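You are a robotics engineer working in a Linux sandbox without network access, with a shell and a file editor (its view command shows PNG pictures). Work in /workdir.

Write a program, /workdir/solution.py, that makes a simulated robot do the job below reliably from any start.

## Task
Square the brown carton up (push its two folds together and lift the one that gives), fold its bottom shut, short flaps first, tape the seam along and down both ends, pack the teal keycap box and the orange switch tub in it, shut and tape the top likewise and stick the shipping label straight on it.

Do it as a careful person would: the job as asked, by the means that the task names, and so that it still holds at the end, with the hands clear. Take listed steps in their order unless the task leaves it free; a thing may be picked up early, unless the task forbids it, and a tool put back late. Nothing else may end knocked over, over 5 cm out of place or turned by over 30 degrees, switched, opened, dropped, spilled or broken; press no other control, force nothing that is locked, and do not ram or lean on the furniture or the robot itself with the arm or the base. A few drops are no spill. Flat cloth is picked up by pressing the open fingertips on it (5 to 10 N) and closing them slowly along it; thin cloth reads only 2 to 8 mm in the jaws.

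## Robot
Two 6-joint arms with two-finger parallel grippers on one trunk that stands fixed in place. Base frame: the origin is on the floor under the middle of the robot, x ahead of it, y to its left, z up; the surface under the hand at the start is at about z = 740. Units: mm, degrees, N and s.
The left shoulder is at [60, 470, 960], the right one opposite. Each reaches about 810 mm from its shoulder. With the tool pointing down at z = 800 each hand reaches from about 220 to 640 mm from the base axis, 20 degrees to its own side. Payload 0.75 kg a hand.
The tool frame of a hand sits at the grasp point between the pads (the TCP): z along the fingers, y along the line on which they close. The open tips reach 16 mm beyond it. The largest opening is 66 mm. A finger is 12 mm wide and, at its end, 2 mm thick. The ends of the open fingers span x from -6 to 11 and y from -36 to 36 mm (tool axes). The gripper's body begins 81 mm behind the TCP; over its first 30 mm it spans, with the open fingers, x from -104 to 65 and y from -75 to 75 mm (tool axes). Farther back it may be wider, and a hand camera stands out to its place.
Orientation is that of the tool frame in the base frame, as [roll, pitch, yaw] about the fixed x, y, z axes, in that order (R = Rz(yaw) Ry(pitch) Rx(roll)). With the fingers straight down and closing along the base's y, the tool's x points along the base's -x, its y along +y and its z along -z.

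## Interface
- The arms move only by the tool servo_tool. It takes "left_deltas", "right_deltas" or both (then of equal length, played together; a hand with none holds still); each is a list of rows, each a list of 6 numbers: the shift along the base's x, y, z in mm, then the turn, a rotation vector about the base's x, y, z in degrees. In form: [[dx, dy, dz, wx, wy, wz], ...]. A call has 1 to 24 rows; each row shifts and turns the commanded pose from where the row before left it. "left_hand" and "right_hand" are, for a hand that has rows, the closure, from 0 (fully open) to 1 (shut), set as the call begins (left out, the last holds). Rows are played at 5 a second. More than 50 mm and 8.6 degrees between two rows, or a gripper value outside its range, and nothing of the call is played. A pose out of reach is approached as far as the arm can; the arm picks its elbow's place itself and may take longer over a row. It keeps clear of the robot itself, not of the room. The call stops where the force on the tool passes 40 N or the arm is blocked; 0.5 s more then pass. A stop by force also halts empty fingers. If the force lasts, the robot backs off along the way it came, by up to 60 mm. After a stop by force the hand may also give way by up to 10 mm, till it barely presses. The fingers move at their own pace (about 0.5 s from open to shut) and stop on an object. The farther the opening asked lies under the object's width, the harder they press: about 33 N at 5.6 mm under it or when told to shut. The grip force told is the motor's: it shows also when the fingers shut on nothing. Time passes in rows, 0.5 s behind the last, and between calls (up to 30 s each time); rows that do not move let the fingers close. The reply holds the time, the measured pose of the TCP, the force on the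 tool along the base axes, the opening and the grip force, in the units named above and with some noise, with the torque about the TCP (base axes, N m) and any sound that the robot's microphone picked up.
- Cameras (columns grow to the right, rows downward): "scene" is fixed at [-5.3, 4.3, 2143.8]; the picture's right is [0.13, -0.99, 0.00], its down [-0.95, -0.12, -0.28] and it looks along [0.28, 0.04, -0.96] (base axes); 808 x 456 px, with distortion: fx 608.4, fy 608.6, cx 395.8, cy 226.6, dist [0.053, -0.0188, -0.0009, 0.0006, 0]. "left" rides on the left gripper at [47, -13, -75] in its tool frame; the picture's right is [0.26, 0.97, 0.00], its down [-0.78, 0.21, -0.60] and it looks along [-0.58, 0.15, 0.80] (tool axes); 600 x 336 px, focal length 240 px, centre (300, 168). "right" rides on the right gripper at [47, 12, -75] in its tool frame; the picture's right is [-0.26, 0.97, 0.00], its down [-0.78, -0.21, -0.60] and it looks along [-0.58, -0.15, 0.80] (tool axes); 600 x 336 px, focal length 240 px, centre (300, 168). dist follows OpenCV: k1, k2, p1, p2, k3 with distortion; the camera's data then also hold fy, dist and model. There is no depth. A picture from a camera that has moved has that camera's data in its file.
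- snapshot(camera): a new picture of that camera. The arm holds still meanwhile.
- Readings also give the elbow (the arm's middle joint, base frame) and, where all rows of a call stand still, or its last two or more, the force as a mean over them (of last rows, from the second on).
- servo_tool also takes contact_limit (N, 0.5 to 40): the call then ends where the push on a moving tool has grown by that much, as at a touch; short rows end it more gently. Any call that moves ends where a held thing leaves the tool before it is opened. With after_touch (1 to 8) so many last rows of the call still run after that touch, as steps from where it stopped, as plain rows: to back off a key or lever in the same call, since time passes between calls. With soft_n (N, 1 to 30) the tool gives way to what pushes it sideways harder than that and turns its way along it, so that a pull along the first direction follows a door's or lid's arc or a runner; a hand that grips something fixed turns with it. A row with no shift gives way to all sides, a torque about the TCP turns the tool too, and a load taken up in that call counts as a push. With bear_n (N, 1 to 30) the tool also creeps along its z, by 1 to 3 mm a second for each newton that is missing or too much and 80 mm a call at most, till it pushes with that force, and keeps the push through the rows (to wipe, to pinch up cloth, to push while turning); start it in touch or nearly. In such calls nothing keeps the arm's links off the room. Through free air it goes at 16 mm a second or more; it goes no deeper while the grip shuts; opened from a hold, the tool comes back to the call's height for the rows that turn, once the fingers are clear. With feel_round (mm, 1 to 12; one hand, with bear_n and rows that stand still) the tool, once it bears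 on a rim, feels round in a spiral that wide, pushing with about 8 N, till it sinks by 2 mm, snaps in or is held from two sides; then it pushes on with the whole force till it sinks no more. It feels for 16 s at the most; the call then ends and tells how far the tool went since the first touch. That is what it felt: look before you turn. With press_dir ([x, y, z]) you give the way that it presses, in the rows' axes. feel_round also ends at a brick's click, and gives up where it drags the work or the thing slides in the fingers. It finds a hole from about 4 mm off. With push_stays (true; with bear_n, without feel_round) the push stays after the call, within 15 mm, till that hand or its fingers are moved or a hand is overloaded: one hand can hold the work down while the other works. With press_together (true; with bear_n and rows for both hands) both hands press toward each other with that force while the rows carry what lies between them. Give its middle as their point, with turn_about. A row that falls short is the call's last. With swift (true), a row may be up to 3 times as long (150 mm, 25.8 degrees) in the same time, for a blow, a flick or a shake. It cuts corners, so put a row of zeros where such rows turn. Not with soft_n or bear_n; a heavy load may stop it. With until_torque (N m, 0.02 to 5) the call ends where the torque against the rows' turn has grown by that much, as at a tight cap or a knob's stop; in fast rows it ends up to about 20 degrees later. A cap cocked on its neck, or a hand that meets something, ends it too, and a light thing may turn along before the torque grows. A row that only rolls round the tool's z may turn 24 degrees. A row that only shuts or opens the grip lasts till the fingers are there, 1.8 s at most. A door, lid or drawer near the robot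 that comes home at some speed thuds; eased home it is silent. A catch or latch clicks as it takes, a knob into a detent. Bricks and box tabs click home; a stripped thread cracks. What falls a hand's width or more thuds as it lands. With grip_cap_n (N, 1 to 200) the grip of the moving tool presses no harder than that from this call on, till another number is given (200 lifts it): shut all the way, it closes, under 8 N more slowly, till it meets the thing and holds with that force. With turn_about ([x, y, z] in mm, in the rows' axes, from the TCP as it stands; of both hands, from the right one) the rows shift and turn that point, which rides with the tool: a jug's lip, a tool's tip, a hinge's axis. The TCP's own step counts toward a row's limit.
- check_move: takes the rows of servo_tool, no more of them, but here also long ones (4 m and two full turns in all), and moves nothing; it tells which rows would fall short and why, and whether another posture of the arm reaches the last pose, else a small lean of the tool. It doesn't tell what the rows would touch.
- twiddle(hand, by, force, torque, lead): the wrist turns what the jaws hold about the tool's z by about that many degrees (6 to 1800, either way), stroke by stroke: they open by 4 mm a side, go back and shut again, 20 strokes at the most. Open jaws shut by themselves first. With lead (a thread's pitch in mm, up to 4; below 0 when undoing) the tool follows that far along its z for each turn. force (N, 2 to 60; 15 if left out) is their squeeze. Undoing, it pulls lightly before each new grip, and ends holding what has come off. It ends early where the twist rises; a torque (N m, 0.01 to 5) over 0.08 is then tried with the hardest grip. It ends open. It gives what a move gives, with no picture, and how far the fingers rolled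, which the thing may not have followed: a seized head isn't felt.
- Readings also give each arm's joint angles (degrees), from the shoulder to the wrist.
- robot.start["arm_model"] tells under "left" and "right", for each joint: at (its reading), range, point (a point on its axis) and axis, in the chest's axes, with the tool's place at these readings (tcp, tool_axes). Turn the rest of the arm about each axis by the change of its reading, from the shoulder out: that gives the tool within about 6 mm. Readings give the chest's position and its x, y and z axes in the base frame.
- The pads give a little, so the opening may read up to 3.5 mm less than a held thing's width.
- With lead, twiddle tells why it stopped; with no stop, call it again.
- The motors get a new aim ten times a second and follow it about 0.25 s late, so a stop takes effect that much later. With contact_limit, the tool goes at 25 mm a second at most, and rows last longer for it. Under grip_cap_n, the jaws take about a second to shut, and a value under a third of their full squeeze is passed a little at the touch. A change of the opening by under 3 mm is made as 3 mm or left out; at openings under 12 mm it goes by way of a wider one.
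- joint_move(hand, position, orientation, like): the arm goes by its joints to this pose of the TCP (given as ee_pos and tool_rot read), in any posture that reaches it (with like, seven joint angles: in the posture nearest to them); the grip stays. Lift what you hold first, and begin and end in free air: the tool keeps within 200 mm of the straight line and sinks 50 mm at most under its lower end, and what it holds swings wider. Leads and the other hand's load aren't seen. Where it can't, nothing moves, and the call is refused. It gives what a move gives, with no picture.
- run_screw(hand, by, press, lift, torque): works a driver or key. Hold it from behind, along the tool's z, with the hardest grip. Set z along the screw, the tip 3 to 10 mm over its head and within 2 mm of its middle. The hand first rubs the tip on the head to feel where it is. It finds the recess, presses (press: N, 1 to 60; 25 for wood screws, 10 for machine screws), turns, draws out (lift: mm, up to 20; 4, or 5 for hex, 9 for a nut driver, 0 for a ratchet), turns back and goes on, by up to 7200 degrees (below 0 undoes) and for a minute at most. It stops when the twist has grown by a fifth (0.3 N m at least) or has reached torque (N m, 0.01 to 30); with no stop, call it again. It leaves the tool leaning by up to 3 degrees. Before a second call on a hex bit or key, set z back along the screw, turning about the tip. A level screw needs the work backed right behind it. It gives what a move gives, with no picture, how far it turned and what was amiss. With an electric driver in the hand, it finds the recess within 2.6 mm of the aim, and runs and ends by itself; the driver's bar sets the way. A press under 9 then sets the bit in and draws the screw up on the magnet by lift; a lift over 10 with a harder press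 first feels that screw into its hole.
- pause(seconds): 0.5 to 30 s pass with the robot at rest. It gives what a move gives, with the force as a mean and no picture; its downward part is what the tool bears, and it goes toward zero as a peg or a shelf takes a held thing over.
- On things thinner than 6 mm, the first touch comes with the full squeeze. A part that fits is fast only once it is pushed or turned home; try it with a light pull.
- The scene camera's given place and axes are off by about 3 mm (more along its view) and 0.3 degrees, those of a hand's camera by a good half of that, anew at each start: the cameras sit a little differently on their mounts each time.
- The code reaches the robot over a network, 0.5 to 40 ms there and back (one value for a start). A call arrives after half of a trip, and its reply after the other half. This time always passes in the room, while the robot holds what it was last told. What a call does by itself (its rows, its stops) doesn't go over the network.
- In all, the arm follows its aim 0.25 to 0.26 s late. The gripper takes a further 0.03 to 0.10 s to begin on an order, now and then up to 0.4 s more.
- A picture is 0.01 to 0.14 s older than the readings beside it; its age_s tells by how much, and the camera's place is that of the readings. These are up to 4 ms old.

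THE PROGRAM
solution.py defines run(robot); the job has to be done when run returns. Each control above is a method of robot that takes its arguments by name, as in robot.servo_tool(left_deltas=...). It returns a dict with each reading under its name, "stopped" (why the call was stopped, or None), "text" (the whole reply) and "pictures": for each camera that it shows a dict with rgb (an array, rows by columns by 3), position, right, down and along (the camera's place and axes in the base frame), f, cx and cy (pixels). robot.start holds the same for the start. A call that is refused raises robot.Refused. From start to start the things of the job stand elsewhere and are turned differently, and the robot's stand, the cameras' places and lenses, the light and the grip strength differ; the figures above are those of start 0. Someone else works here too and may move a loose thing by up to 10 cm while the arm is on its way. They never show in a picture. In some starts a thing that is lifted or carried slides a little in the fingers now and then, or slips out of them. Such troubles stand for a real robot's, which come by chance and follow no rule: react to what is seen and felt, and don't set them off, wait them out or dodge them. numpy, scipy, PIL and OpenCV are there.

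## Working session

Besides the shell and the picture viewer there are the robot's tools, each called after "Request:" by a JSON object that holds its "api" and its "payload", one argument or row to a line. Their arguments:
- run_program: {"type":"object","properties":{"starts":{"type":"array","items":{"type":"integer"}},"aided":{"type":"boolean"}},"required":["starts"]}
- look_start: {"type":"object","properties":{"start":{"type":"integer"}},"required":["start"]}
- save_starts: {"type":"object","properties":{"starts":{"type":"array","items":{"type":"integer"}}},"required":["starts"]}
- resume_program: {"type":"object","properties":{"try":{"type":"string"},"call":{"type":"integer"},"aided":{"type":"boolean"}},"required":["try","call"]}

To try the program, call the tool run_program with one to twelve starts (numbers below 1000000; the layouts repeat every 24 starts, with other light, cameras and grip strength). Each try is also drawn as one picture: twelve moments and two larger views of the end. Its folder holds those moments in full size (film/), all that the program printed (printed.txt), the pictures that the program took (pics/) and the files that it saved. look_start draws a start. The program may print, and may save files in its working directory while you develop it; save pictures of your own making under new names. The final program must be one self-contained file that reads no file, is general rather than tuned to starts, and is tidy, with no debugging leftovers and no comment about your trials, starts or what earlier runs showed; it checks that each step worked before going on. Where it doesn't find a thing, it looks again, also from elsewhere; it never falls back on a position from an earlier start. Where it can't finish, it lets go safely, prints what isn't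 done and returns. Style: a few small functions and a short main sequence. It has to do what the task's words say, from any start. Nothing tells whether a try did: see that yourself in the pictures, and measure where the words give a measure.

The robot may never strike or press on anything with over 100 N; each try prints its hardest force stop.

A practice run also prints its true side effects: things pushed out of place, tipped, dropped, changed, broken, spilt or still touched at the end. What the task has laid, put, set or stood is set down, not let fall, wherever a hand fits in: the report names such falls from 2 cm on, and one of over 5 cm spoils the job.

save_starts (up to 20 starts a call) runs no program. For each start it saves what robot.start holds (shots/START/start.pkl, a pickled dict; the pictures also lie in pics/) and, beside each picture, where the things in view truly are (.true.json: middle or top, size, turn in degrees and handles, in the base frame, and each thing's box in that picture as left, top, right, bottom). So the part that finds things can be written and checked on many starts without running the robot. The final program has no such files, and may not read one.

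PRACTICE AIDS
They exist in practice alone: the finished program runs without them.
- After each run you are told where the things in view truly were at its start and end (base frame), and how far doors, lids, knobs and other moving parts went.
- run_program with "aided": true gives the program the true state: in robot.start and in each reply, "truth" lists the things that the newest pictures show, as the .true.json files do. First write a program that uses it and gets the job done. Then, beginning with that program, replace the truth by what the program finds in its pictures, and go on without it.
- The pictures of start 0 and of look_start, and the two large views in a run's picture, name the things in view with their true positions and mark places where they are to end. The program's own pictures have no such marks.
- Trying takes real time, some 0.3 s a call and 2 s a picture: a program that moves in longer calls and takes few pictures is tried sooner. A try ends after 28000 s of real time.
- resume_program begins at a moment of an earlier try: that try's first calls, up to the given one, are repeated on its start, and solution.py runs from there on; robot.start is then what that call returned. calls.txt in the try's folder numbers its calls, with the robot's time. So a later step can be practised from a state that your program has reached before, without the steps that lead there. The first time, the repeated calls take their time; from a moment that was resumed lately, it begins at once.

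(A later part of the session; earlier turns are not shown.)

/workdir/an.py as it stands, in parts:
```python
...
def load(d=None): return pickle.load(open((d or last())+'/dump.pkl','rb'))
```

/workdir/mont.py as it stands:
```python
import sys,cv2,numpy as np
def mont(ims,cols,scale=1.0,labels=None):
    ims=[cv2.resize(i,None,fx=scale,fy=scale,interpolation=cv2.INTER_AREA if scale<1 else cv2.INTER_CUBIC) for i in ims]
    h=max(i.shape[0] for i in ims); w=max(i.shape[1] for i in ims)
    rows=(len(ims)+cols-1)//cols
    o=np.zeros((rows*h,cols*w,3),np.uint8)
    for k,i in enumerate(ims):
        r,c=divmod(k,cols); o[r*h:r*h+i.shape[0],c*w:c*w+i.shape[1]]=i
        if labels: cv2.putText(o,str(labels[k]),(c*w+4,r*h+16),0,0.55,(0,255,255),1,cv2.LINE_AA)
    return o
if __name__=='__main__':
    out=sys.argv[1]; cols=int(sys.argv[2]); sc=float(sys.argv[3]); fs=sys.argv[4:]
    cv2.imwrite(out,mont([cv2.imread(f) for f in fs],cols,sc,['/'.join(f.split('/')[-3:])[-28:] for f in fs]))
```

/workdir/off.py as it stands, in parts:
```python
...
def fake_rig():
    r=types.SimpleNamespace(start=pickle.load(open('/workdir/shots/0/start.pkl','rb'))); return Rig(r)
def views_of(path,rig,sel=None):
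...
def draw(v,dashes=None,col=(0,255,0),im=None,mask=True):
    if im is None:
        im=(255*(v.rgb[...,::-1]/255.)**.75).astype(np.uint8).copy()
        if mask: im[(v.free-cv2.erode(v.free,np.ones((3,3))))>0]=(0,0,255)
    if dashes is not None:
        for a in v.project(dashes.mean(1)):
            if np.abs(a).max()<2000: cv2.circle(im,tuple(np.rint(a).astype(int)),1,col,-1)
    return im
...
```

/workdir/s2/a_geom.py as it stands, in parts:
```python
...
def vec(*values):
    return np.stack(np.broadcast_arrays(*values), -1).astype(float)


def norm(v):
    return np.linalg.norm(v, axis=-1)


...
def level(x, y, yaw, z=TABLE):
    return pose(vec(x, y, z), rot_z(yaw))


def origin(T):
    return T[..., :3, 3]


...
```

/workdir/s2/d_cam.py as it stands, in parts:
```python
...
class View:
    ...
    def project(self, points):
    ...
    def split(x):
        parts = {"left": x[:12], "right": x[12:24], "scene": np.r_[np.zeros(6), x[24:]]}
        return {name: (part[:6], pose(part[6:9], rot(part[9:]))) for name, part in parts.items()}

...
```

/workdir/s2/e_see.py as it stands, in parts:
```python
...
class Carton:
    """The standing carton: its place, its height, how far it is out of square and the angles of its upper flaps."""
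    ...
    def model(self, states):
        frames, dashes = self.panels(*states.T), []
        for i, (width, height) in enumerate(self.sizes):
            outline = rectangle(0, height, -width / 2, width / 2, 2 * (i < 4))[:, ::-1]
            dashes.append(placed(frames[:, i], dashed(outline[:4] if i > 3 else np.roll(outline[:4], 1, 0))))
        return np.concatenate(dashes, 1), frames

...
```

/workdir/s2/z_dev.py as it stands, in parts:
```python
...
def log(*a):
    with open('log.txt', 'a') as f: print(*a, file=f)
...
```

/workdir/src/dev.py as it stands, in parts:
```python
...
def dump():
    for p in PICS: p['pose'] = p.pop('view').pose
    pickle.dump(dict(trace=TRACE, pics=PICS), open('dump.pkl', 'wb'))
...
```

Request:
{"api": "run_program", "payload": {
  "starts": [2,8,17,1],
  "aided": true
}}

```text
start 2: the program ran to its end; ended at 391 s after 255 calls; force stops 0; side effects: none; picture: runs/068_start2/film.png
truly, at the start (base frame, mm): teal keycap box middle [480.0, 35.0, 756.0], turned -98.0 degrees; brown carton inside top [590.0, 319.0, 818.0], turned -174.0 degrees; orange switch tub middle [355.0, 76.0, 771.0], turned 87.0 degrees; shipping label middle [604.0, -105.0, 815.0], turned -90.0 degrees; brown carton back bottom flap middle [436.0, 347.0, 751.0], turned to 0.0 degrees (shut 90.0, open 0.0); blue tape gun middle [480.0, 489.0, 769.0], turned 10.0 degrees; brown carton back top flap middle [454.0, 180.0, 751.0], turned to 0.0 degrees (shut 90.0, open 0.0); brown carton back wall middle [445.0, 264.0, 751.0], turned to 178.0 degrees (shut 90.0, open 0.0); label feeder middle [637.0, -105.0, 777.0], turned -90.0 degrees; brown carton front bottom flap middle [585.0, 363.0, 742.0], turned to 0.0 degrees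 (shut 90.0, open 0.0); brown carton left bottom flap middle [615.0, 363.0, 748.0], turned to 0.0 degrees (shut 90.0, open 0.0); brown carton left wall middle [624.0, 283.0, 748.0], turned to 2.0 degrees (shut 90.0, open 0.0); brown carton front top flap middle [603.0, 197.0, 742.0], turned to 0.0 degrees (shut 90.0, open 0.0); brown carton left top flap middle [633.0, 204.0, 748.0], turned to 0.0 degrees (shut 90.0, open 0.0)
truly, at the end (base frame, mm): brown carton middle [394.0, 157.0, 861.0], turned -121.0 degrees; teal keycap box middle [419.0, -335.0, 756.0], turned 0.0 degrees; orange switch tub middle [580.0, -335.0, 771.0], turned 40.0 degrees; shipping label middle [604.0, -105.0, 815.0], turned -90.0 degrees; brown carton left bottom flap middle [493.0, 175.0, 914.0], turned to 74.3 degrees (shut 90.0, open 0.0); brown carton right bottom flap middle [424.0, 55.0, 904.0], turned to 89.1 degrees (shut 90.0, open 0.0); brown carton right wall middle [403.0, 23.0, 861.0], turned to 87.4 degrees (shut 90.0, open 0.0); brown carton left wall middle [514.0, 205.0, 861.0], turned to 87.4 degrees (shut 90.0, open 0.0); brown carton back bottom flap middle [523.0, 71.0, 945.0], turned to -1.4 degrees (shut 90.0, open 0.0); brown carton front bottom flap middle [394.0, 157.0, 945.0], turned to -1.4 degrees (shut 90.0, open 0.0); brown carton back wall middle [522.0, 71.0, 861.0], turned to 92.6 degrees (shut 90.0, open 0.0); brown carton left top flap middle [513.0, 205.0, 782.0], turned to 1.1 degrees (shut 90.0, open 0.0); brown carton right top flap middle [402.0, 22.0, 782.0], turned to -1.4 degrees (shut 90.0, open 0.0); brown carton back top flap middle [522.0, 71.0, 778.0], turned to 0.3 degrees (shut 90.0, open 0.0); brown carton front top flap middle [395.0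, 157.0, 778.0], turned to 0.6 degrees (shut 90.0, open 0.0); label feeder middle [637.0, -105.0, 777.0], turned -90.0 degrees
truly, parts that move: brown carton back bottom flap turns from 90 (shut) to 0 (open) degrees: 0 at the start, -8.5 to 0 on the way, -1.4 at the end; brown carton back top flap turns from 90 (shut) to 0 (open) degrees: 0 at the start, 0 to 2.8 on the way, 0.3 at the end; brown carton back wall turns from 90 (shut) to 0 (open) degrees: 178 at the start, 74.2 to 178 on the way, 92.6 at the end; brown carton front bottom flap turns from 90 (shut) to 0 (open) degrees: 0 at the start, -10.1 to 0.1 on the way, -1.4 at the end; brown carton left bottom flap turns from 90 (shut) to 0 (open) degrees: 0 at the start, 0 to 133.5 on the way, 74.3 at the end; brown carton left wall turns from 90 (shut) to 0 (open) degrees: 2 at the start, 2 to 105.8 on the way, 87.4 at the end; brown carton front top flap turns from 90 (shut) to 0 (open) degrees: 0 at the start, -0.8 to 9.6 on the way, 0.6 at the end; brown carton left top flap turns from 90 (shut) to 0 (open) degrees: 0 at the start, 0 to 3.9 on the way, 1.1 at the end
set_aside: the switch tub is not in the fingers; trying again

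start 8: the program ran to its end; ended at 352 s after 224 calls; force stops 0; side effects: none; picture: runs/068_start8/film.png
truly, at the start (base frame, mm): brown carton middle [399.0, 152.0, 742.0], turned 14.0 degrees; teal keycap box middle [301.0, -158.0, 756.0], turned 91.0 degrees; brown carton inside top [409.0, 113.0, 818.0], turned 14.0 degrees; orange switch tub middle [465.0, -48.0, 771.0], turned -63.0 degrees; shipping label middle [580.0, -97.0, 815.0], turned -91.0 degrees; brown carton left top flap middle [351.0, 222.0, 748.0], turned to 0.0 degrees (shut 90.0, open 0.0); brown carton left wall middle [370.0, 145.0, 748.0], turned to 2.0 degrees (shut 90.0, open 0.0); brown carton front top flap middle [380.0, 233.0, 742.0], turned to 0.0 degrees (shut 90.0, open 0.0); brown carton left bottom flap middle [389.0, 67.0, 748.0], turned to 0.0 degrees (shut 90.0, open 0.0); brown carton front bottom flap middle [419.0, 70.0, 742.0], turned to 0.0 degrees (shut 90.0, open 0.0); brown carton back top flap middle [525.0, 269.0, 751.0], turned to 0.0 degrees (shut 90.0, open 0.0); brown carton back wall middle [545.0, 187.0, 751.0], turned to 178.0 degrees (shut 90.0, open 0.0); brown carton back bottom flap middle [565.0, 106.0, 751.0], turned to 0.0 degrees (shut 90.0, open 0.0); brown carton right bottom flap middle [593.0, 117.0, 744.0], turned to -0.0 degrees (shut 90.0, open 0.0); label feeder middle [613.0, -97.0, 777.0], turned -91.0 degrees; sticker roll middle [366.0, -450.0, 752.0], turned 90.0 degrees
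truly, at the end (base frame, mm): teal keycap box middle [358.0, -347.0, 756.0], turned -1.0 degrees; orange switch tub middle [517.0, -350.0, 771.0], turned -81.0 degrees; shipping label middle [580.0, -97.0, 815.0], turned -91.0 degrees; brown carton back wall middle [399.0, 120.0, 894.0], turned to 101.5 degrees (shut 90.0, open 0.0); brown carton back bottom flap middle [315.0, 129.0, 896.0], turned to 0.0 degrees (shut 90.0, open 0.0); brown carton right wall middle [386.0, 28.0, 818.0], turned to 78.5 degrees (shut 90.0, open 0.0); brown carton left bottom flap middle [333.0, 231.0, 817.0], turned to 28.4 degrees (shut 90.0, open 0.0); brown carton right bottom flap middle [307.0, 37.0, 820.0], turned to -0.1 degrees (shut 90.0, open 0.0); brown carton left wall middle [410.0, 241.0, 819.0], turned to 78.5 degrees (shut 90.0, open 0.0); brown carton back top flap middle [482.0, 110.0, 891.0], turned to 0.4 degrees (shut 90.0, open 0.0); brown carton right top flap middle [465.0, 19.0, 815.0], turned to -1.4 degrees (shut 90.0, open 0.0); brown carton front bottom flap middle [314.0, 159.0, 743.0], turned to -3.5 degrees (shut 90.0, open 0.0); label feeder middle [613.0, -97.0, 777.0], turned -91.0 degrees; blue tape gun middle [541.0, 525.0, 769.0], turned 27.0 degrees
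truly, parts that move: brown carton left top flap turns from 90 (shut) to 0 (open) degrees: 0 at the start, 0 to 0.7 on the way, 0.7 at the end; brown carton left wall turns from 90 (shut) to 0 (open) degrees: 2 at the start, 2 to 100.3 on the way, 78.5 at the end; brown carton front top flap turns from 90 (shut) to 0 (open) degrees: 0 at the start, -0.1 to 6.9 on the way, 1.6 at the end; brown carton left bottom flap turns from 90 (shut) to 0 (open) degrees: 0 at the start, 0 to 64.7 on the way, 28.4 at the end; brown carton front bottom flap turns from 90 (shut) to 0 (open) degrees: 0 at the start, -5.8 to 0.1 on the way, -3.5 at the end; brown carton back top flap turns from 90 (shut) to 0 (open) degrees: 0 at the start, 0 to 0.6 on the way, 0.4 at the end; brown carton back wall turns from 90 (shut) to 0 (open) degrees: 178 at the start, 79.8 to 178 on the way, 101.5 at the end; brown carton back bottom flap turns from 90 (shut) to 0 (open) degrees: 0 at the start, -3.6 to 0.5 on the way, 0 at the end

start 17: the program ran to its end; ended at 347 s after 271 calls; force stops 0; side effects: parcel back is still touched; picture: runs/068_start17/film.png
truly, at the start (base frame, mm): teal keycap box middle [444.0, -55.0, 756.0], turned 119.0 degrees; brown carton inside top [487.0, 404.0, 818.0], turned -116.0 degrees; orange switch tub middle [290.0, 111.0, 771.0], turned 81.0 degrees; shipping label middle [597.0, 91.0, 815.0], turned -55.0 degrees; brown carton back bottom flap middle [381.0, 289.0, 751.0], turned to 0.0 degrees (shut 90.0, open 0.0); brown carton right bottom flap middle [371.0, 260.0, 744.0], turned to -0.0 degrees (shut 90.0, open 0.0); brown carton front bottom flap middle [447.0, 423.0, 742.0], turned to 0.0 degrees (shut 90.0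, open 0.0); brown carton back wall middle [456.0, 252.0, 751.0], turned to 178.0 degrees (shut 90.0, open 0.0); brown carton left bottom flap middle [464.0, 449.0, 748.0], turned to 0.0 degrees (shut 90.0, open 0.0); brown carton left wall middle [536.0, 413.0, 748.0], turned to 2.0 degrees (shut 90.0, open 0.0); brown carton back top flap middle [531.0, 215.0, 751.0], turned to 0.0 degrees (shut 90.0, open 0.0); brown carton right top flap middle [514.0, 189.0, 744.0], turned to -0.0 degrees (shut 90.0, open 0.0); brown carton front top flap middle [597.0, 349.0, 742.0], turned to 0.0 degrees (shut 90.0, open 0.0); brown carton left top flap middle [607.0, 378.0, 748.0], turned to 0.0 degrees (shut 90.0, open 0.0); label feeder middle [624.0, 110.0, 777.0], turned -55.0 degrees; blue tape gun middle [526.0, 642.0, 769.0], turned 1.0 degrees
truly, at the end (base frame, mm): brown carton middle [390.0, 103.0, 745.0], turned -100.0 degrees; teal keycap box middle [385.0, -281.0, 756.0], turned -29.0 degrees; brown carton inside top [350.0, 107.0, 822.0], turned -100.0 degrees; orange switch tub middle [548.0, -319.0, 771.0], turned 47.0 degrees; shipping label middle [597.0, 91.0, 815.0], turned -55.0 degrees; brown carton back wall middle [363.0, -45.0, 749.0], turned to 178.0 degrees (shut 90.0, open 0.0); brown carton right bottom flap middle [279.0, -60.0, 742.0], turned to 0.1 degrees (shut 90.0, open 0.0); brown carton back bottom flap middle [280.0, -30.0, 749.0], turned to 0.0 degrees (shut 90.0, open 0.0); brown carton back top flap middle [445.0, -60.0, 749.0], turned to 0.0 degrees (shut 90.0, open 0.0); brown carton left wall middle [395.0, 132.0, 753.0], turned to 2.0 degrees (shut 90.0, open 0.0); brown carton left bottom flap middle [316.0, 147.0, 753.0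], turned to 0.3 degrees (shut 90.0, open 0.0); brown carton left top flap middle [474.0, 118.0, 753.0], turned to 0.0 degrees (shut 90.0, open 0.0); brown carton front bottom flap middle [307.0, 118.0, 745.0], turned to 0.0 degrees (shut 90.0, open 0.0); brown carton front top flap middle [472.0, 88.0, 745.0], turned to 0.0 degrees (shut 90.0, open 0.0); label feeder middle [624.0, 110.0, 777.0], turned -55.0 degrees; blue tape gun middle [526.0, 642.0, 769.0], turned 1.0 degrees
truly, parts that move: brown carton back bottom flap turns from 90 (shut) to 0 (open) degrees: 0 at the start, 0 to 0 on the way, 0 at the end; brown carton right bottom flap turns from 90 (shut) to 0 (open) degrees: -0 at the start, -0 to 0.1 on the way, 0.1 at the end; brown carton front bottom flap turns from 90 (shut) to 0 (open) degrees: 0 at the start, 0 to 0.1 on the way, 0 at the end; brown carton back wall turns from 90 (shut) to 0 (open) degrees: 178 at the start, 178 to 178 on the way, 178 at the end; brown carton left bottom flap turns from 90 (shut) to 0 (open) degrees: 0 at the start, 0 to 0.4 on the way, 0.3 at the end; brown carton left wall turns from 90 (shut) to 0 (open) degrees: 2 at the start, 2 to 2 on the way, 2 at the end; brown carton back top flap turns from 90 (shut) to 0 (open) degrees: 0 at the start, 0 to 0 on the way, 0 at the end; brown carton right top flap turns from 90 (shut) to 0 (open) degrees: -0 at the start, -0 to 0.1 on the way, 0.1 at the end
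set_aside: the switch tub is not in the fingers; trying again

start 1: the program ran to its end; ended at 275 s after 210 calls; force stops 0; side effects: parcel back is still touched; picture: runs/068_start1/film.png
truly, at the start (base frame, mm): teal keycap box middle [372.0, -166.0, 756.0], turned 71.0 degrees; brown carton inside top [343.0, 175.0, 818.0], turned -52.0 degrees; orange switch tub middle [308.0, -17.0, 771.0], turned 157.0 degrees; shipping label middle [561.0, -129.0, 815.0], turned -72.0 degrees; brown carton back bottom flap middle [400.0, 30.0, 751.0], turned to 0.0 degrees (shut 90.0, open 0.0); brown carton left bottom flap middle [293.0, 174.0, 748.0], turned to 0.0 degrees (shut 90.0, open 0.0); brown carton front bottom flap middle [308.0, 148.0, 742.0], turned to 0.0 degrees (shut 90.0, open 0.0); brown carton left wall middle [356.0, 223.0, 748.0], turned to 2.0 degrees (shut 90.0, open 0.0); brown carton back wall middle [466.0, 82.0, 751.0], turned to 178.0 degrees (shut 90.0, open 0.0); brown carton left top flap middle [419.0, 273.0, 748.0], turned to 0.0 degrees (shut 90.0, open 0.0); label feeder middle [592.0, -118.0, 777.0], turned -72.0 degrees; brown carton front top flap middle [440.0, 251.0, 742.0], turned to 0.0 degrees (shut 90.0, open 0.0); brown carton back top flap middle [533.0, 133.0, 751.0], turned to -0.1 degrees (shut 90.0, open 0.0)
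truly, at the end (base frame, mm): brown carton middle [398.0, 100.0, 745.0], turned -98.0 degrees; teal keycap box middle [316.0, -339.0, 756.0], turned 1.0 degrees; brown carton inside top [359.0, 103.0, 822.0], turned -98.0 degrees; orange switch tub middle [480.0, -341.0, 771.0], turned 82.0 degrees; shipping label middle [561.0, -129.0, 815.0], turned -72.0 degrees; brown carton back wall middle [378.0, -49.0, 749.0], turned to 178.0 degrees (shut 90.0, open 0.0); brown carton right bottom flap middle [294.0, -67.0, 742.0], turned to 0.1 degrees (shut 90.0, open 0.0); brown carton back bottom flap middle [294.0, -37.0, 749.0], turned to 0.3 degrees (shut 90.0, open 0.0); brown carton back top flap middle [461.0, -60.0, 749.0], turned to -0.2 degrees (shut 90.0, open 0.0); brown carton left wall middle [402.0, 130.0, 753.0], turned to 2.0 degrees (shut 90.0, open 0.0); brown carton left bottom flap middle [323.0, 141.0, 753.0], turned to 0.0 degrees (shut 90.0, open 0.0); brown carton left top flap middle [481.0, 119.0, 753.0], turned to 0.3 degrees (shut 90.0, open 0.0); brown carton front bottom flap middle [315.0, 112.0, 745.0], turned to 0.0 degrees (shut 90.0, open 0.0); brown carton front top flap middle [481.0, 88.0, 745.0], turned to 0.1 degrees (shut 90.0, open 0.0); blue tape gun middle [416.0, 515.0, 769.0], turned 5.0 degrees; label feeder middle [592.0, -118.0, 777.0], turned -72.0 degrees
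truly, parts that move: brown carton back bottom flap turns from 90 (shut) to 0 (open) degrees: 0 at the start, 0 to 0.5 on the way, 0.3 at the end; brown carton left bottom flap turns from 90 (shut) to 0 (open) degrees: 0 at the start, 0 to 0 on the way, 0 at the end; brown carton front bottom flap turns from 90 (shut) to 0 (open) degrees: 0 at the start, 0 to 0 on the way, 0 at the end; brown carton left wall turns from 90 (shut) to 0 (open) degrees: 2 at the start, 2 to 2 on the way, 2 at the end; brown carton back wall turns from 90 (shut) to 0 (open) degrees: 178 at the start, 178 to 178 on the way, 178 at the end; brown carton left top flap turns from 90 (shut) to 0 (open) degrees: 0 at the start, 0 to 0.5 on the way, 0.3 at the end; brown carton front top flap turns from 90 (shut) to 0 (open) degrees: 0 at the start, -0.1 to 0.1 on the way, 0.1 at the end; brown carton back top flap turns from 90 (shut) to 0 (open) degrees: -0.1 at the start, -0.2 to -0.1 on the way, -0.2 at the end
```

```bash
cd /workdir && cat > lg.sh <<'EOF'
#!/bin/bash
# lg.sh RUN [start] : brief logs of a run;  V=1 verbose; FROM=regex skips up to it
for d in /workdir/runs/0$1_start${2:-*} /workdir/runs/$1_start${2:-*}; do [ -d $d ] || continue; echo "--- ${d##*/}"
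if [ -n "$V" ]; then cat $d/log.txt; else grep -v '^ ' $d/log.txt; fi | sed -n "/${FROM:-.}/,\$p" | sed -e 's/\. / /g; s/\.\]/]/g; s/  */ /g; s/\[ /[/g; s/ \]/]/g; s/ w6[56]\.[0-9]//g; s/ w0\.[0-9]//g; s/_scores:[0-9]*//; s/ margins//; s/== STAGE/==/' | cut -c1-${W:-200}; done
EOF
FROM="STAGE clear" ./lg.sh 68
```

```text
--- 068_start1
== clear_table call 114 t 162 cpu 21
find flat carton m0.92 q0.30 [418 139] -51 err [0.3 1.4] 1.1
site squaring [374 85] -100 [16, 6, 11, 11] score -1 here -1037
slide clearance -13.0 8 58 [419 145 -51] [389 115 -83]
find flat carton m0.91 q0.29 [371 80] -101 err [-0 -1.7] -0.5
site squaring [374 85] -100 [16, 6, 11, 11] score -1 here -1
fold miss [-0.8 -11.3] span 291.1
fold miss [-0.3 -2.3] span 296.0
fold miss [1.2 -1.8] span 298.9
gain -13.3
fold miss [1.7 -1.8] span 302.8
fold miss [0 -1.7] span 300.0
gain -11.7
fold miss [0.2 -1.6] span 302.5
gain -10.7
TROUBLE run no fold of the flat carton gives #207 [('square_up', 1349), ('push_folds', 1311)]
--- 068_start17
== clear_table call 151 t 211 cpu 23
find flat carton m0.90 q0.23 [494 318] -115 err [-0.4 1.5] 0.2
site squaring [370 85] -100 [16, 13, 11, 11] score -1 here -1012
slide clearance 14.0 17 22 [490 325 -115] [415 250 -115] [400 175 -107] [370 100 -100]
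find flat carton m0.92 q0.26 [414 228] -102 err [-1.2 -1.7] -0.7
site squaring [370 85] -100 [16, 13, 11, 11] score -1 here -1004
slide clearance 30.0 11 12 [415 235 -102] [370 160 -100] [370 85 -100]
find flat carton m0.94 q0.29 [374 87] -98 err [-2.6 -1.4] -0.8
site squaring [374.1 87.8] -99 [16, 4, 12, 11] score -1 here -1
fold miss [-1.3 -10.3] span 290.7
fold miss [-0.3 -2.6] span 288.3
fold miss [0.5 -1.5] span 293.0
gain -17.5
fold miss [-0.1 -1.3] span 298.2
gain -12.9
fold miss [-0.8 -1.7] span 291.1
gain -18.8
fold miss [-0.6 -1.2] span 294.3
gain -15.1
TROUBLE run no fold of the flat carton gives #268 [('square_up', 1349), ('push_folds', 1311)]
--- 068_start2
== clear_table call 150 t 209 cpu 24
find flat carton m0.92 q0.28 [515 265] -174 err [5.5 -1.4] -0.2
site squaring [399 70] -100 [16, 18, 11, 11] score -2 here -1021
slide clearance 22.0 15 20 [519 265 -174] [489 190 -174] [414 115 -133]
find flat carton m0.93 q0.28 [495 192] -174 err [3.6 -2.5] 0.2
site squaring [399 70] -100 [16, 18, 11, 11] score -2 here -1021
slide clearance 22.0 10 14 [489 190 -174] [414 115 -132]
find flat carton m0.92 q0.32 [399 79] -98 err [-0 -0.6] -0.3
site squaring [399 70] -100 [16, 18, 11, 11] score -2 here -1000
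slide clearance 55.0 2 1 [399 85 -98]
find flat carton m0.91 q0.33 [402 69] -99 err [-0.8 -1.4] -0.5
site squaring [399 70] -100 [16, 18, 11, 11] score -2 here -2
fold miss [2 -1.7] span 359.5
fold miss [0.6 -0] span 358.7
gain 12.0
carton #242 P47 q0.20 [471 100 54 2 34 -9 1 11] true [1 1 -1 0] err [-1.9 -13.7] -5.3 wall 82
== square_up call 243 t 375 cpu 48
[57 55.7 11.2 -9 95 114.8]
TROUBLE run the right arm does not reach [430 42 1015] #252 [('rows_needed', 255), ('leg', 248)]
--- 068_start8
== clear_table call 110 t 158 cpu 21
find flat carton m0.89 q0.28 [474 178] 15 err [1.3 0.5] -0.1
site squaring [370 85] -100 [16, 13, 11, 11] score -1 here -1032
slide clearance 9.0 17 30 [475 175 15] [400 130 -2] [415 115 -46] [370 85 -91]
find flat carton m0.88 q0.28 [432 124] -3 err [3.3 0.4] -0.2
site squaring [370 85] -100 [16, 13, 11, 11] score -1 here -1026
slide clearance 8.0 14 26 [430 130 -3] [415 115 -29] [370 100 -73]
find flat carton m0.88 q0.28 [398 117] -22 err [-0.4 0.5] -0.5
site squaring [370 85] -100 [16, 13, 11, 11] score -1 here -111
slide clearance 12.0 10 15 [400 115 -22] [385 115 -65]
find flat carton m0.84 q0.26 [367 77] -91 err [-0.1 -0.1] 0.2
site squaring [370 85] -100 [16, 13, 11, 11] score -1 here -3
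fold miss [0.3 -1.6] span 361.0
gain 11.4
carton #196 P35 q0.21 [359 132 85 -1 -22 103 -57 23] true [1 -1 -0 -1] err [-15.2 40.2] 0.3 wall 80
== square_up call 197 t 318 cpu 31
plan pusher:1376 l -8
plan pusher:1376 r -6
carton #214 P38 q0.20 [358 127 85 2 60 91 146 24] true [1 0 -0 -1] err [-17.8 40.5] 0.7 wall 79
plan pusher:1376 l -15
plan pusher:1376 r -16
[52 56.6 11.2 26.2 99.8 59.4]
TROUBLE run the right arm does not reach [360 56 1013] #221 [('rows_needed', 255), ('leg', 248)]
```

```bash
cd /workdir && V=1 W=150 FROM="score -1 here -1$" ./lg.sh 68 1 | head -24; V=1 W=170 FROM="here -3$" ./lg.sh 68 8 | grep -v "plan\|route" | head -42
```

```text
--- 068_start1
site squaring [374 85] -100 [16, 6, 11, 11] score -1 here -1
 #132 push_folds:1287 l[416 281 823] e[1 0 -1] F[0 -1 3] bw=178
 #133 push_folds:1287 r[339 -85 839] e[-1 0 3] F[-4 -5 0] bw=178
 #134 push_folds:1288 l[414 281 763] e[-1 1 -1] F[2 0 3] r[339 -84 780] e[-1 2 4] F[0 1 2] bw=178
 #135 push_folds:1289 l[413 282 754] e[-2 2 3] F[-8 3 16] r[338 -84 766] e[-2 1 3] F[-2 -3 7] bw=178
 #136 push_folds:1293 l[411 278 763] e[-3 2 -4] F[0 0 -4] r[343 -80 787] e[3 2 4] F[1 0 -4] bw=178
 #137 push_folds:1294 l[412 272 755] e[-1 2 -2] F[-3 2 3] r[346 -75 778] e[4 1 4] F[-5 -5 2] bw=178
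 #138 push_folds:1295 l[410 260 757] e[-2 -4 0] F[-4 3 2] r[343 -65 779] e[1 4 5] F[-4 -6 2] bw=178
 #139 push_folds:1296 l[388 224 757] e[-24 -41 1] F[-3 1 1] r[330 -42 786] e[-13 28 12] F[-2 -3 2] bw=178
fold miss [-0.8 -11.3] span 291.1
 #140 push_folds:1309 l[413 260 756] e[1 -4 0] F[-2 1 1] r[341 -54 776] e[-1 16 13] F[-1 3 9] bw=178
 #141 push_folds:1310 l[414 276 755] e[-1 0 -3] F[5 -2 -5] r[342 -75 776] e[2 7 11] F[4 7 0] bw=178
 #142 push_folds:1293 l[414 276 765] e[0 0 -1] F[6 -1 -5] r[342 -80 775] e[1 1 3] F[4 5 -4] bw=178
 #143 push_folds:1294 l[411 272 754] e[-2 2 -1] F[-4 2 3] r[346 -73 775] e[5 3 13] F[-6 -9 14] bw=178
 #144 push_folds:1295 l[408 259 755] e[-4 -6 -1] F[-3 2 1] r[349 -66 775] e[6 3 13] F[-5 -10 12] bw=178
 #145 push_folds:1296 l[392 227 757] e[-20 -38 1] F[-3 4 2] r[332 -44 777] e[-11 26 15] F[-5 -6 3] bw=178
fold miss [-0.3 -2.3] span 296.0
 #146 push_folds:1309 l[412 259 754] e[-1 -6 -1] F[-3 0 3] r[335 -46 776] e[-8 23 16] F[0 8 9] bw=178
 #147 push_folds:1310 l[414 276 754] e[0 -1 -4] F[5 -2 -5] r[342 -70 776] e[1 11 14] F[3 8 3] bw=178
 #148 push_folds:1293 l[414 276 763] e[-1 0 -2] F[4 -1 -5] r[342 -78 776] e[1 3 6] F[4 6 -3] bw=178
 #149 push_folds:1294 l[413 271 754] e[0 1 -2] F[-3 1 4] r[348 -72 775] e[6 4 15] F[-6 -10 17] bw=178
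 #150 push_folds:1295 l[408 257 755] e[-4 -7 -1] F[-5 2 3] r[351 -66 776] e[8 4 15] F[-5 -11 14] bw=178
 #151 push_folds:1296 l[392 229 755] e[-20 -36 0] F[1 3 2] r[337 -46 777] e[-6 24 17] F[-1 -7 5] bw=178
--- 068_start8
site squaring [370 85] -100 [16, 13, 11, 11] score -1 here -3
 #151 push_folds:1287 l[375 283 824] e[0 1 0] F[0 0 3] bw=178
 #152 push_folds:1287 r[362 -89 837] e[-2 2 1] F[-4 -5 0] bw=178
 #153 push_folds:1288 l[375 283 764] e[-1 1 0] F[1 0 3] r[363 -88 777] e[-1 3 1] F[1 1 3] bw=178
 #154 push_folds:1289 l[374 285 753] e[-1 3 2] F[-7 3 15] r[362 -89 766] e[-2 2 3] F[0 -1 9] bw=178
 #155 push_folds:1293 l[373 279 765] e[-2 1 -1] F[0 0 -4] r[365 -87 784] e[1 0 1] F[0 -1 -3] bw=178
 #156 push_folds:1294 l[375 273 756] e[0 1 0] F[-4 2 3] r[366 -81 775] e[1 0 1] F[-4 -5 3] bw=178
 #157 push_folds:1295 l[374 267 756] e[-1 1 0] F[-5 6 4] r[364 -75 775] e[-1 0 2] F[-5 -9 2] bw=178
 #158 push_folds:1296 l[375 265 756] e[0 -1 0] F[-2 24 10] r[363 -75 775] e[-2 0 1] F[-7 -26 6] bw=178
fold miss [0.3 -1.6] span 361.0
 #159 push_folds:1300 l[375 265 756] e[0 -2 0] F[-2 23 9] r[362 -76 775] e[-3 -2 -22] F[3 -17 -6] bw=177
 #160 push_folds:1300 l[375 264 756] e[0 -2 0] F[-1 21 10] r[361 -76 780] e[-4 -3 -17] F[0 -19 -5] bw=176 lw=3
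 #161 push_folds:1300 l[375 264 756] e[0 -3 0] F[2 20 9] r[361 -76 785] e[-4 -3 -12] F[0 -20 -4] bw=174 lw=5
 #162 push_folds:1300 l[375 264 756] e[0 -3 0] F[5 19 6] r[360 -76 790] e[-4 -3 -8] F[-1 -22 -3] bw=172 lw=7
 #163 push_folds:1300 l[375 264 756] e[0 -3 0] F[5 19 7] r[360 -75 794] e[-4 -2 -3] F[-1 -22 -3] bw=170 lw=9
 #164 push_folds:1301 l[373 264 756] e[-2 -3 0] F[4 16 5] r[361 -74 804] e[-4 -19 -39] F[-2 -21 -3] bw=167 lw=12
 #165 push_folds:1301 l[373 265 755] e[-2 -3 0] F[2 16 8] r[362 -71 813] e[-3 -16 -29] F[-3 -20 -2] bw=163 lw=16
 #166 push_folds:1301 l[373 265 755] e[-2 -3 0] F[2 14 7] r[362 -68 822] e[-3 -13 -20] F[-3 -19 -1] bw=159 lw=20
 #167 push_folds:1301 l[373 265 755] e[-2 -2 0] F[0 13 6] r[363 -64 831] e[-2 -9 -11] F[-3 -17 0] bw=156 lw=24
 #168 push_folds:1301 l[373 266 755] e[-2 -2 0] F[2 11 5] r[364 -60 840] e[-2 -5 -3] F[-1 -14 0] bw=152 lw=27
 #169 push_folds:1301 l[373 266 755] e[-2 -2 -1] F[2 9 4] r[364 -56 847] e[-1 -1 4] F[0 -11 -1] bw=149 lw=30
gain 11.4
 #170 push_folds:1304 l[372 272 750] e[-3 1 -2] F[-1 2 2] r[360 81 914] e[0 2 11] F[-6 -13 3] bw=88 lw=91
 #171 wedge_open:1317 r[360 83 914] e[0 4 16] F[0 -5 15] bw=87 lw=92
 #172 wedge_open:1318 l[376 307 818] e[0 1 -3] F[5 0 -4] bw=88 lw=91
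 #173 wedge_open:1319 l[279 311 831] e[1 0 -2] F[3 0 -4] bw=88 lw=91
 #174 wedge_open:1320 l[277 293 790] e[-1 0 -2] F[-2 0 3] bw=88 lw=91
 #175 wedge_open:1321 l[274 256 789] e[-41 37 -5] F[1 5 -6] bw=88 lbf=23 lw=91
 #176 wedge_open:1321 l[300 228 788] e[-15 8 -5] F[-6 8 -3] bw=89 lbf=63 lw=90
 #177 wedge_open:1321 l[314 224 789] e[-1 4 -5] F[-4 4 -5] bw=91 lbf=64 lw=88
 #178 wedge_open:1323 l[278 312 831] e[0 1 -2] F[0 -1 -5] bw=91 lbf=31 lw=88
 #179 wedge_open:1324 r[366 68 935] e[2 -2 2] F[7 14 0] bw=100 fbf=-3 lbf=31 lw=79
 #180 wedge_open:1325 r[366 27 985] e[1 -1 0] F[5 12 1] bw=100 fbf=-3 lbf=31 lw=79
 #181 stand_up:1338 l[364 306 905] e[-2 2 0] F[-4 0 3] bw=100 fbf=-3 lbf=31 lw=79
 #182 stand_up:1338 r[363 -37 937] e[7 -10 32] F[-2 -3 2] bw=100 fbf=-3 lbf=31 lw=79
 #183 stand_up:1338 r[358 -29 908] e[2 -2 3] F[-3 -3 3] bw=100 fbf=-3 lbf=31 lw=79
 #184 stand_up:1339 l[364 304 831] e[-1 1 -2] F[-4 0 3] r[358 -27 833] e[3 0 3] F[-3 -2 4] bw=100 fbf=-3 lbf=31 lw=79
 #185 stand_up:1340 l[369 269 828] e[5 10 -5] F[0 16 -1] r[373 9 832] e[16 -7 2] F[-2 -17 3] bw=100 fbf=-3 lbf=31 lw=79
 #186 stand_up:1341 l[373 266 902] e[2 7 18] F[-6 15 11] r[367 17 911] e[3 0 28] F[-7 -17 11] bw=82 ftf=6 lbf=30 lw=97
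 #187 stand_up:1341 l[378 266 884] e[7 8 0] F[-3 10 3] r[367 18 893] e[4 1 10] F[-4 -11 3] bbf=-3 bw=79 ftf=5 lbf=30 lw=100
 #188 stand_up:1342 l[372 266 865] e[1 2 -3] F[2 0 -5] r[370 9 873] e[6 -2 4] F[4 4 -4] bw=99 lbf=30 lw=80
```

```bash
cd /workdir && cat > sh.py <<'EOF'
# sh.py RUN_START indices [cols scale] : montage of a run's pictures; env M=1 draws the carton known at the next picture; Z zooms the scene
import os
from off import *
a=sys.argv[1:]; n,s=a[0].split('_'); d='runs/%03d_start%s'%(int(n),s); P=pickle.load(open(d+'/dump.pkl','rb'))['pics']
idx=eval('list(range(len(P)))[%s]'%a[1]) if ':' in a[1] else eval('[%s]'%a[1])
cols=int(a[2]) if len(a)>2 else 3; sc=float(a[3]) if len(a)>3 else .9; o=[]; rig=fake_rig()
for i,v in zip(idx,views_of(d,rig,idx)):
    dashes=None
    if os.environ.get('M'):
        nxt=next((p['carton'] for p in P[i+1:] if p['carton'] and p['call']>P[i]['call']+3),P[-1]['carton']); top,p=nxt
        dashes=Carton(level(*p[:3]),top).model(p[None])[0][0]
    im=draw(v,dashes,mask=False)
    if v.name=='scene':
        c=v.project(vec(400,60,860)); k=v.focal[0]/norm(origin(v.pose)-[400,60,860])*float(os.environ.get('Z',1.5))
        im=cv2.warpAffine(im,np.array([[k,0,c[0]-300*k],[0,k,c[1]-168*k]]),(600,336),flags=cv2.INTER_CUBIC|cv2.WARP_INVERSE_MAP)
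    o.append(im)
cv2.imwrite('v/a.png',mont(o,cols,sc,['%d %s #%d'%(i%len(P),P[i]['cam'],P[i]['call']) for i in idx]))
EOF
M=1 python3 sh.py 68_2 47,48,49 && cp v/a.png v/b.png && M=1 python3 sh.py 68_8 35,36,37 && python3 mont.py v/a.png 1 1 v/b.png v/a.png
```

```text
(no output)
```

View /workdir/v/a.png

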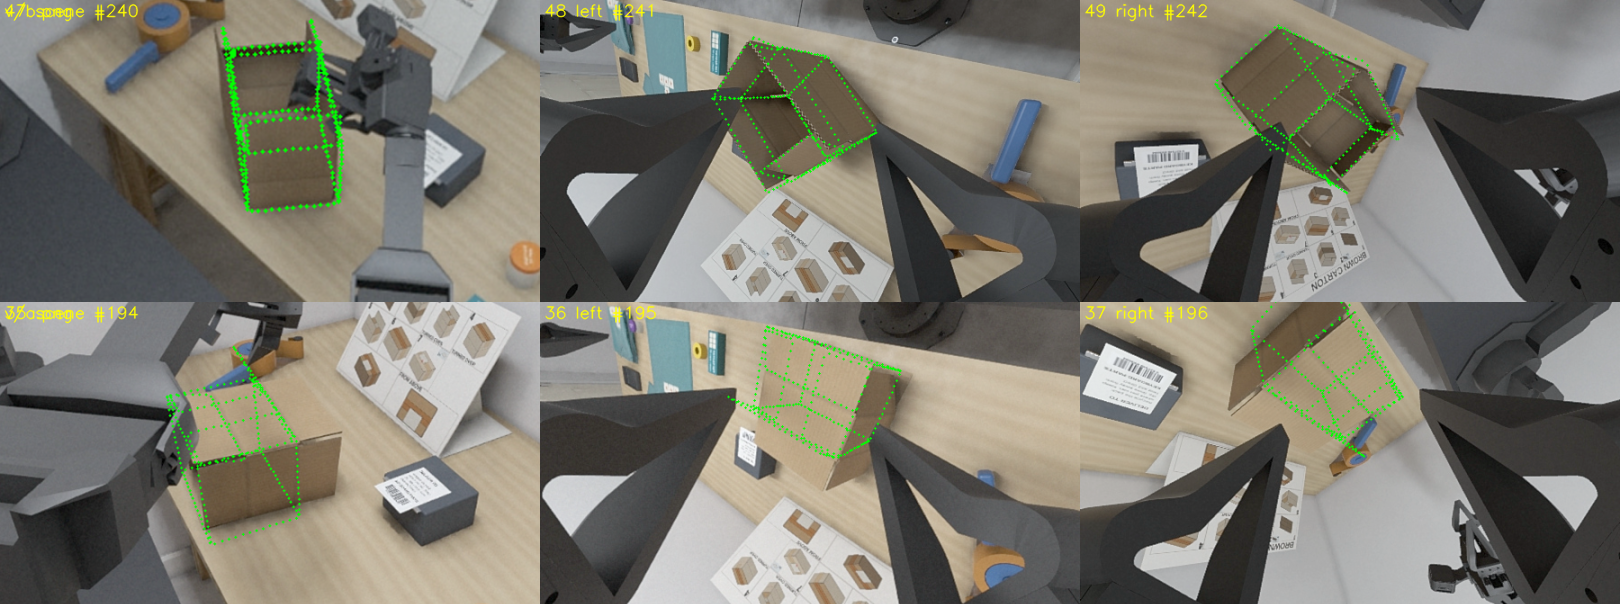

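```bash
cd /workdir && V=1 W=190 FROM="gain 12" ./lg.sh 68 2 | grep  "stand_up" | head -12; grep -n "def erect\|def stand\|def upend\|def tip_up\|^def " ex/lib2.py ex/lib.py | cut -c1-120
```

```text
 plan stand_up:1331 l 8
 plan stand_up:1331 r 8
 route stand_up:1338 l 4 16
 #227 stand_up:1338 l[432 292 905] e[-2 -1 -3] F[-5 0 3] bw=101 fbf=-4 lbf=31 lw=79 rw=79
 route stand_up:1338 r 4 16
 #228 stand_up:1338 r[356 6 942] e[-20 40 37] F[5 4 -4] bw=101 fbf=-4 lbf=31 lw=79 rw=79
 #229 stand_up:1338 r[379 -35 909] e[3 -2 3] F[1 2 2] bw=101 fbf=-4 lbf=31 lw=79 rw=79
 #230 stand_up:1339 l[432 292 834] e[-1 0 -2] F[-5 0 3] r[378 -36 834] e[3 -3 4] F[-3 -2 3] bw=101 fbf=-4 lbf=31 lw=79 rw=79
 #231 stand_up:1340 l[425 251 832] e[0 3 -3] F[3 10 -5] r[394 5 835] e[10 -5 5] F[-5 -13 5] bw=93 lbf=42 lw=86 rw=86
 #232 stand_up:1341 l[435 250 907] e[0 1 23] F[-2 8 12] r[395 7 908] e[4 -3 25] F[-5 -10 7] bbf=-6 bw=76 ftf=9 lbf=34 ltf=3 lw=103 rw=103
 #233 stand_up:1341 l[443 250 905] e[9 2 21] F[-1 8 19] r[399 8 900] e[9 -2 16] F[-3 -10 7] bbf=-8 bw=74 ftf=9 lbf=34 ltf=3 lw=105 rw=105
 #234 stand_up:1342 l[441 257 874] e[5 2 6] F[2 0 1] r[394 1 871] e[5 -4 2] F[3 2 -6] bbf=-3 bw=81 lbf=33 lw=98 rw=98
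ex/lib2.py:1:def frame_of(robot):
ex/lib2.py:3:def wall_frame(robot):
ex/lib2.py:5:def hand(F, point, along, closing, tip=(2.5,0,16)):
ex/lib2.py:8:def force(F,*f): return F[:3,:3]@vec(*f)
ex/lib2.py:10:def stop_pose(F,gap,z,tilt=25): return hand(F,(-107-gap,0,z),(sin(tilt),0,-cos(tilt)),(-1,0,0))
ex/lib2.py:11:def lift_pose(F,rad,th,z):
ex/lib2.py:14:def tips(rig): return np.array([apply(rig.left.pose,TIP),apply(rig.right.pose,PAD)])
ex/lib2.py:15:def square_up(rig,F,want=vec(3.0,8),push=21,finish=True):
ex/lib2.py:36:def lock(rig,F):
ex/lib2.py:46:def steer(rig,F,G):
ex/lib.py:1:def best(arm, Ts):
ex/lib.py:3:def grasps(arm, p, closing, tilts=(0, 10, 20, 30, 40)):
ex/lib.py:8:def carry(rig, arm, G, H):
ex/lib.py:12:def aside(rig, robot):
ex/lib.py:18:def drag(rig,robot,goal,yaw):
ex/lib.py:25:def need(robot,name,lo,hi=999):
```

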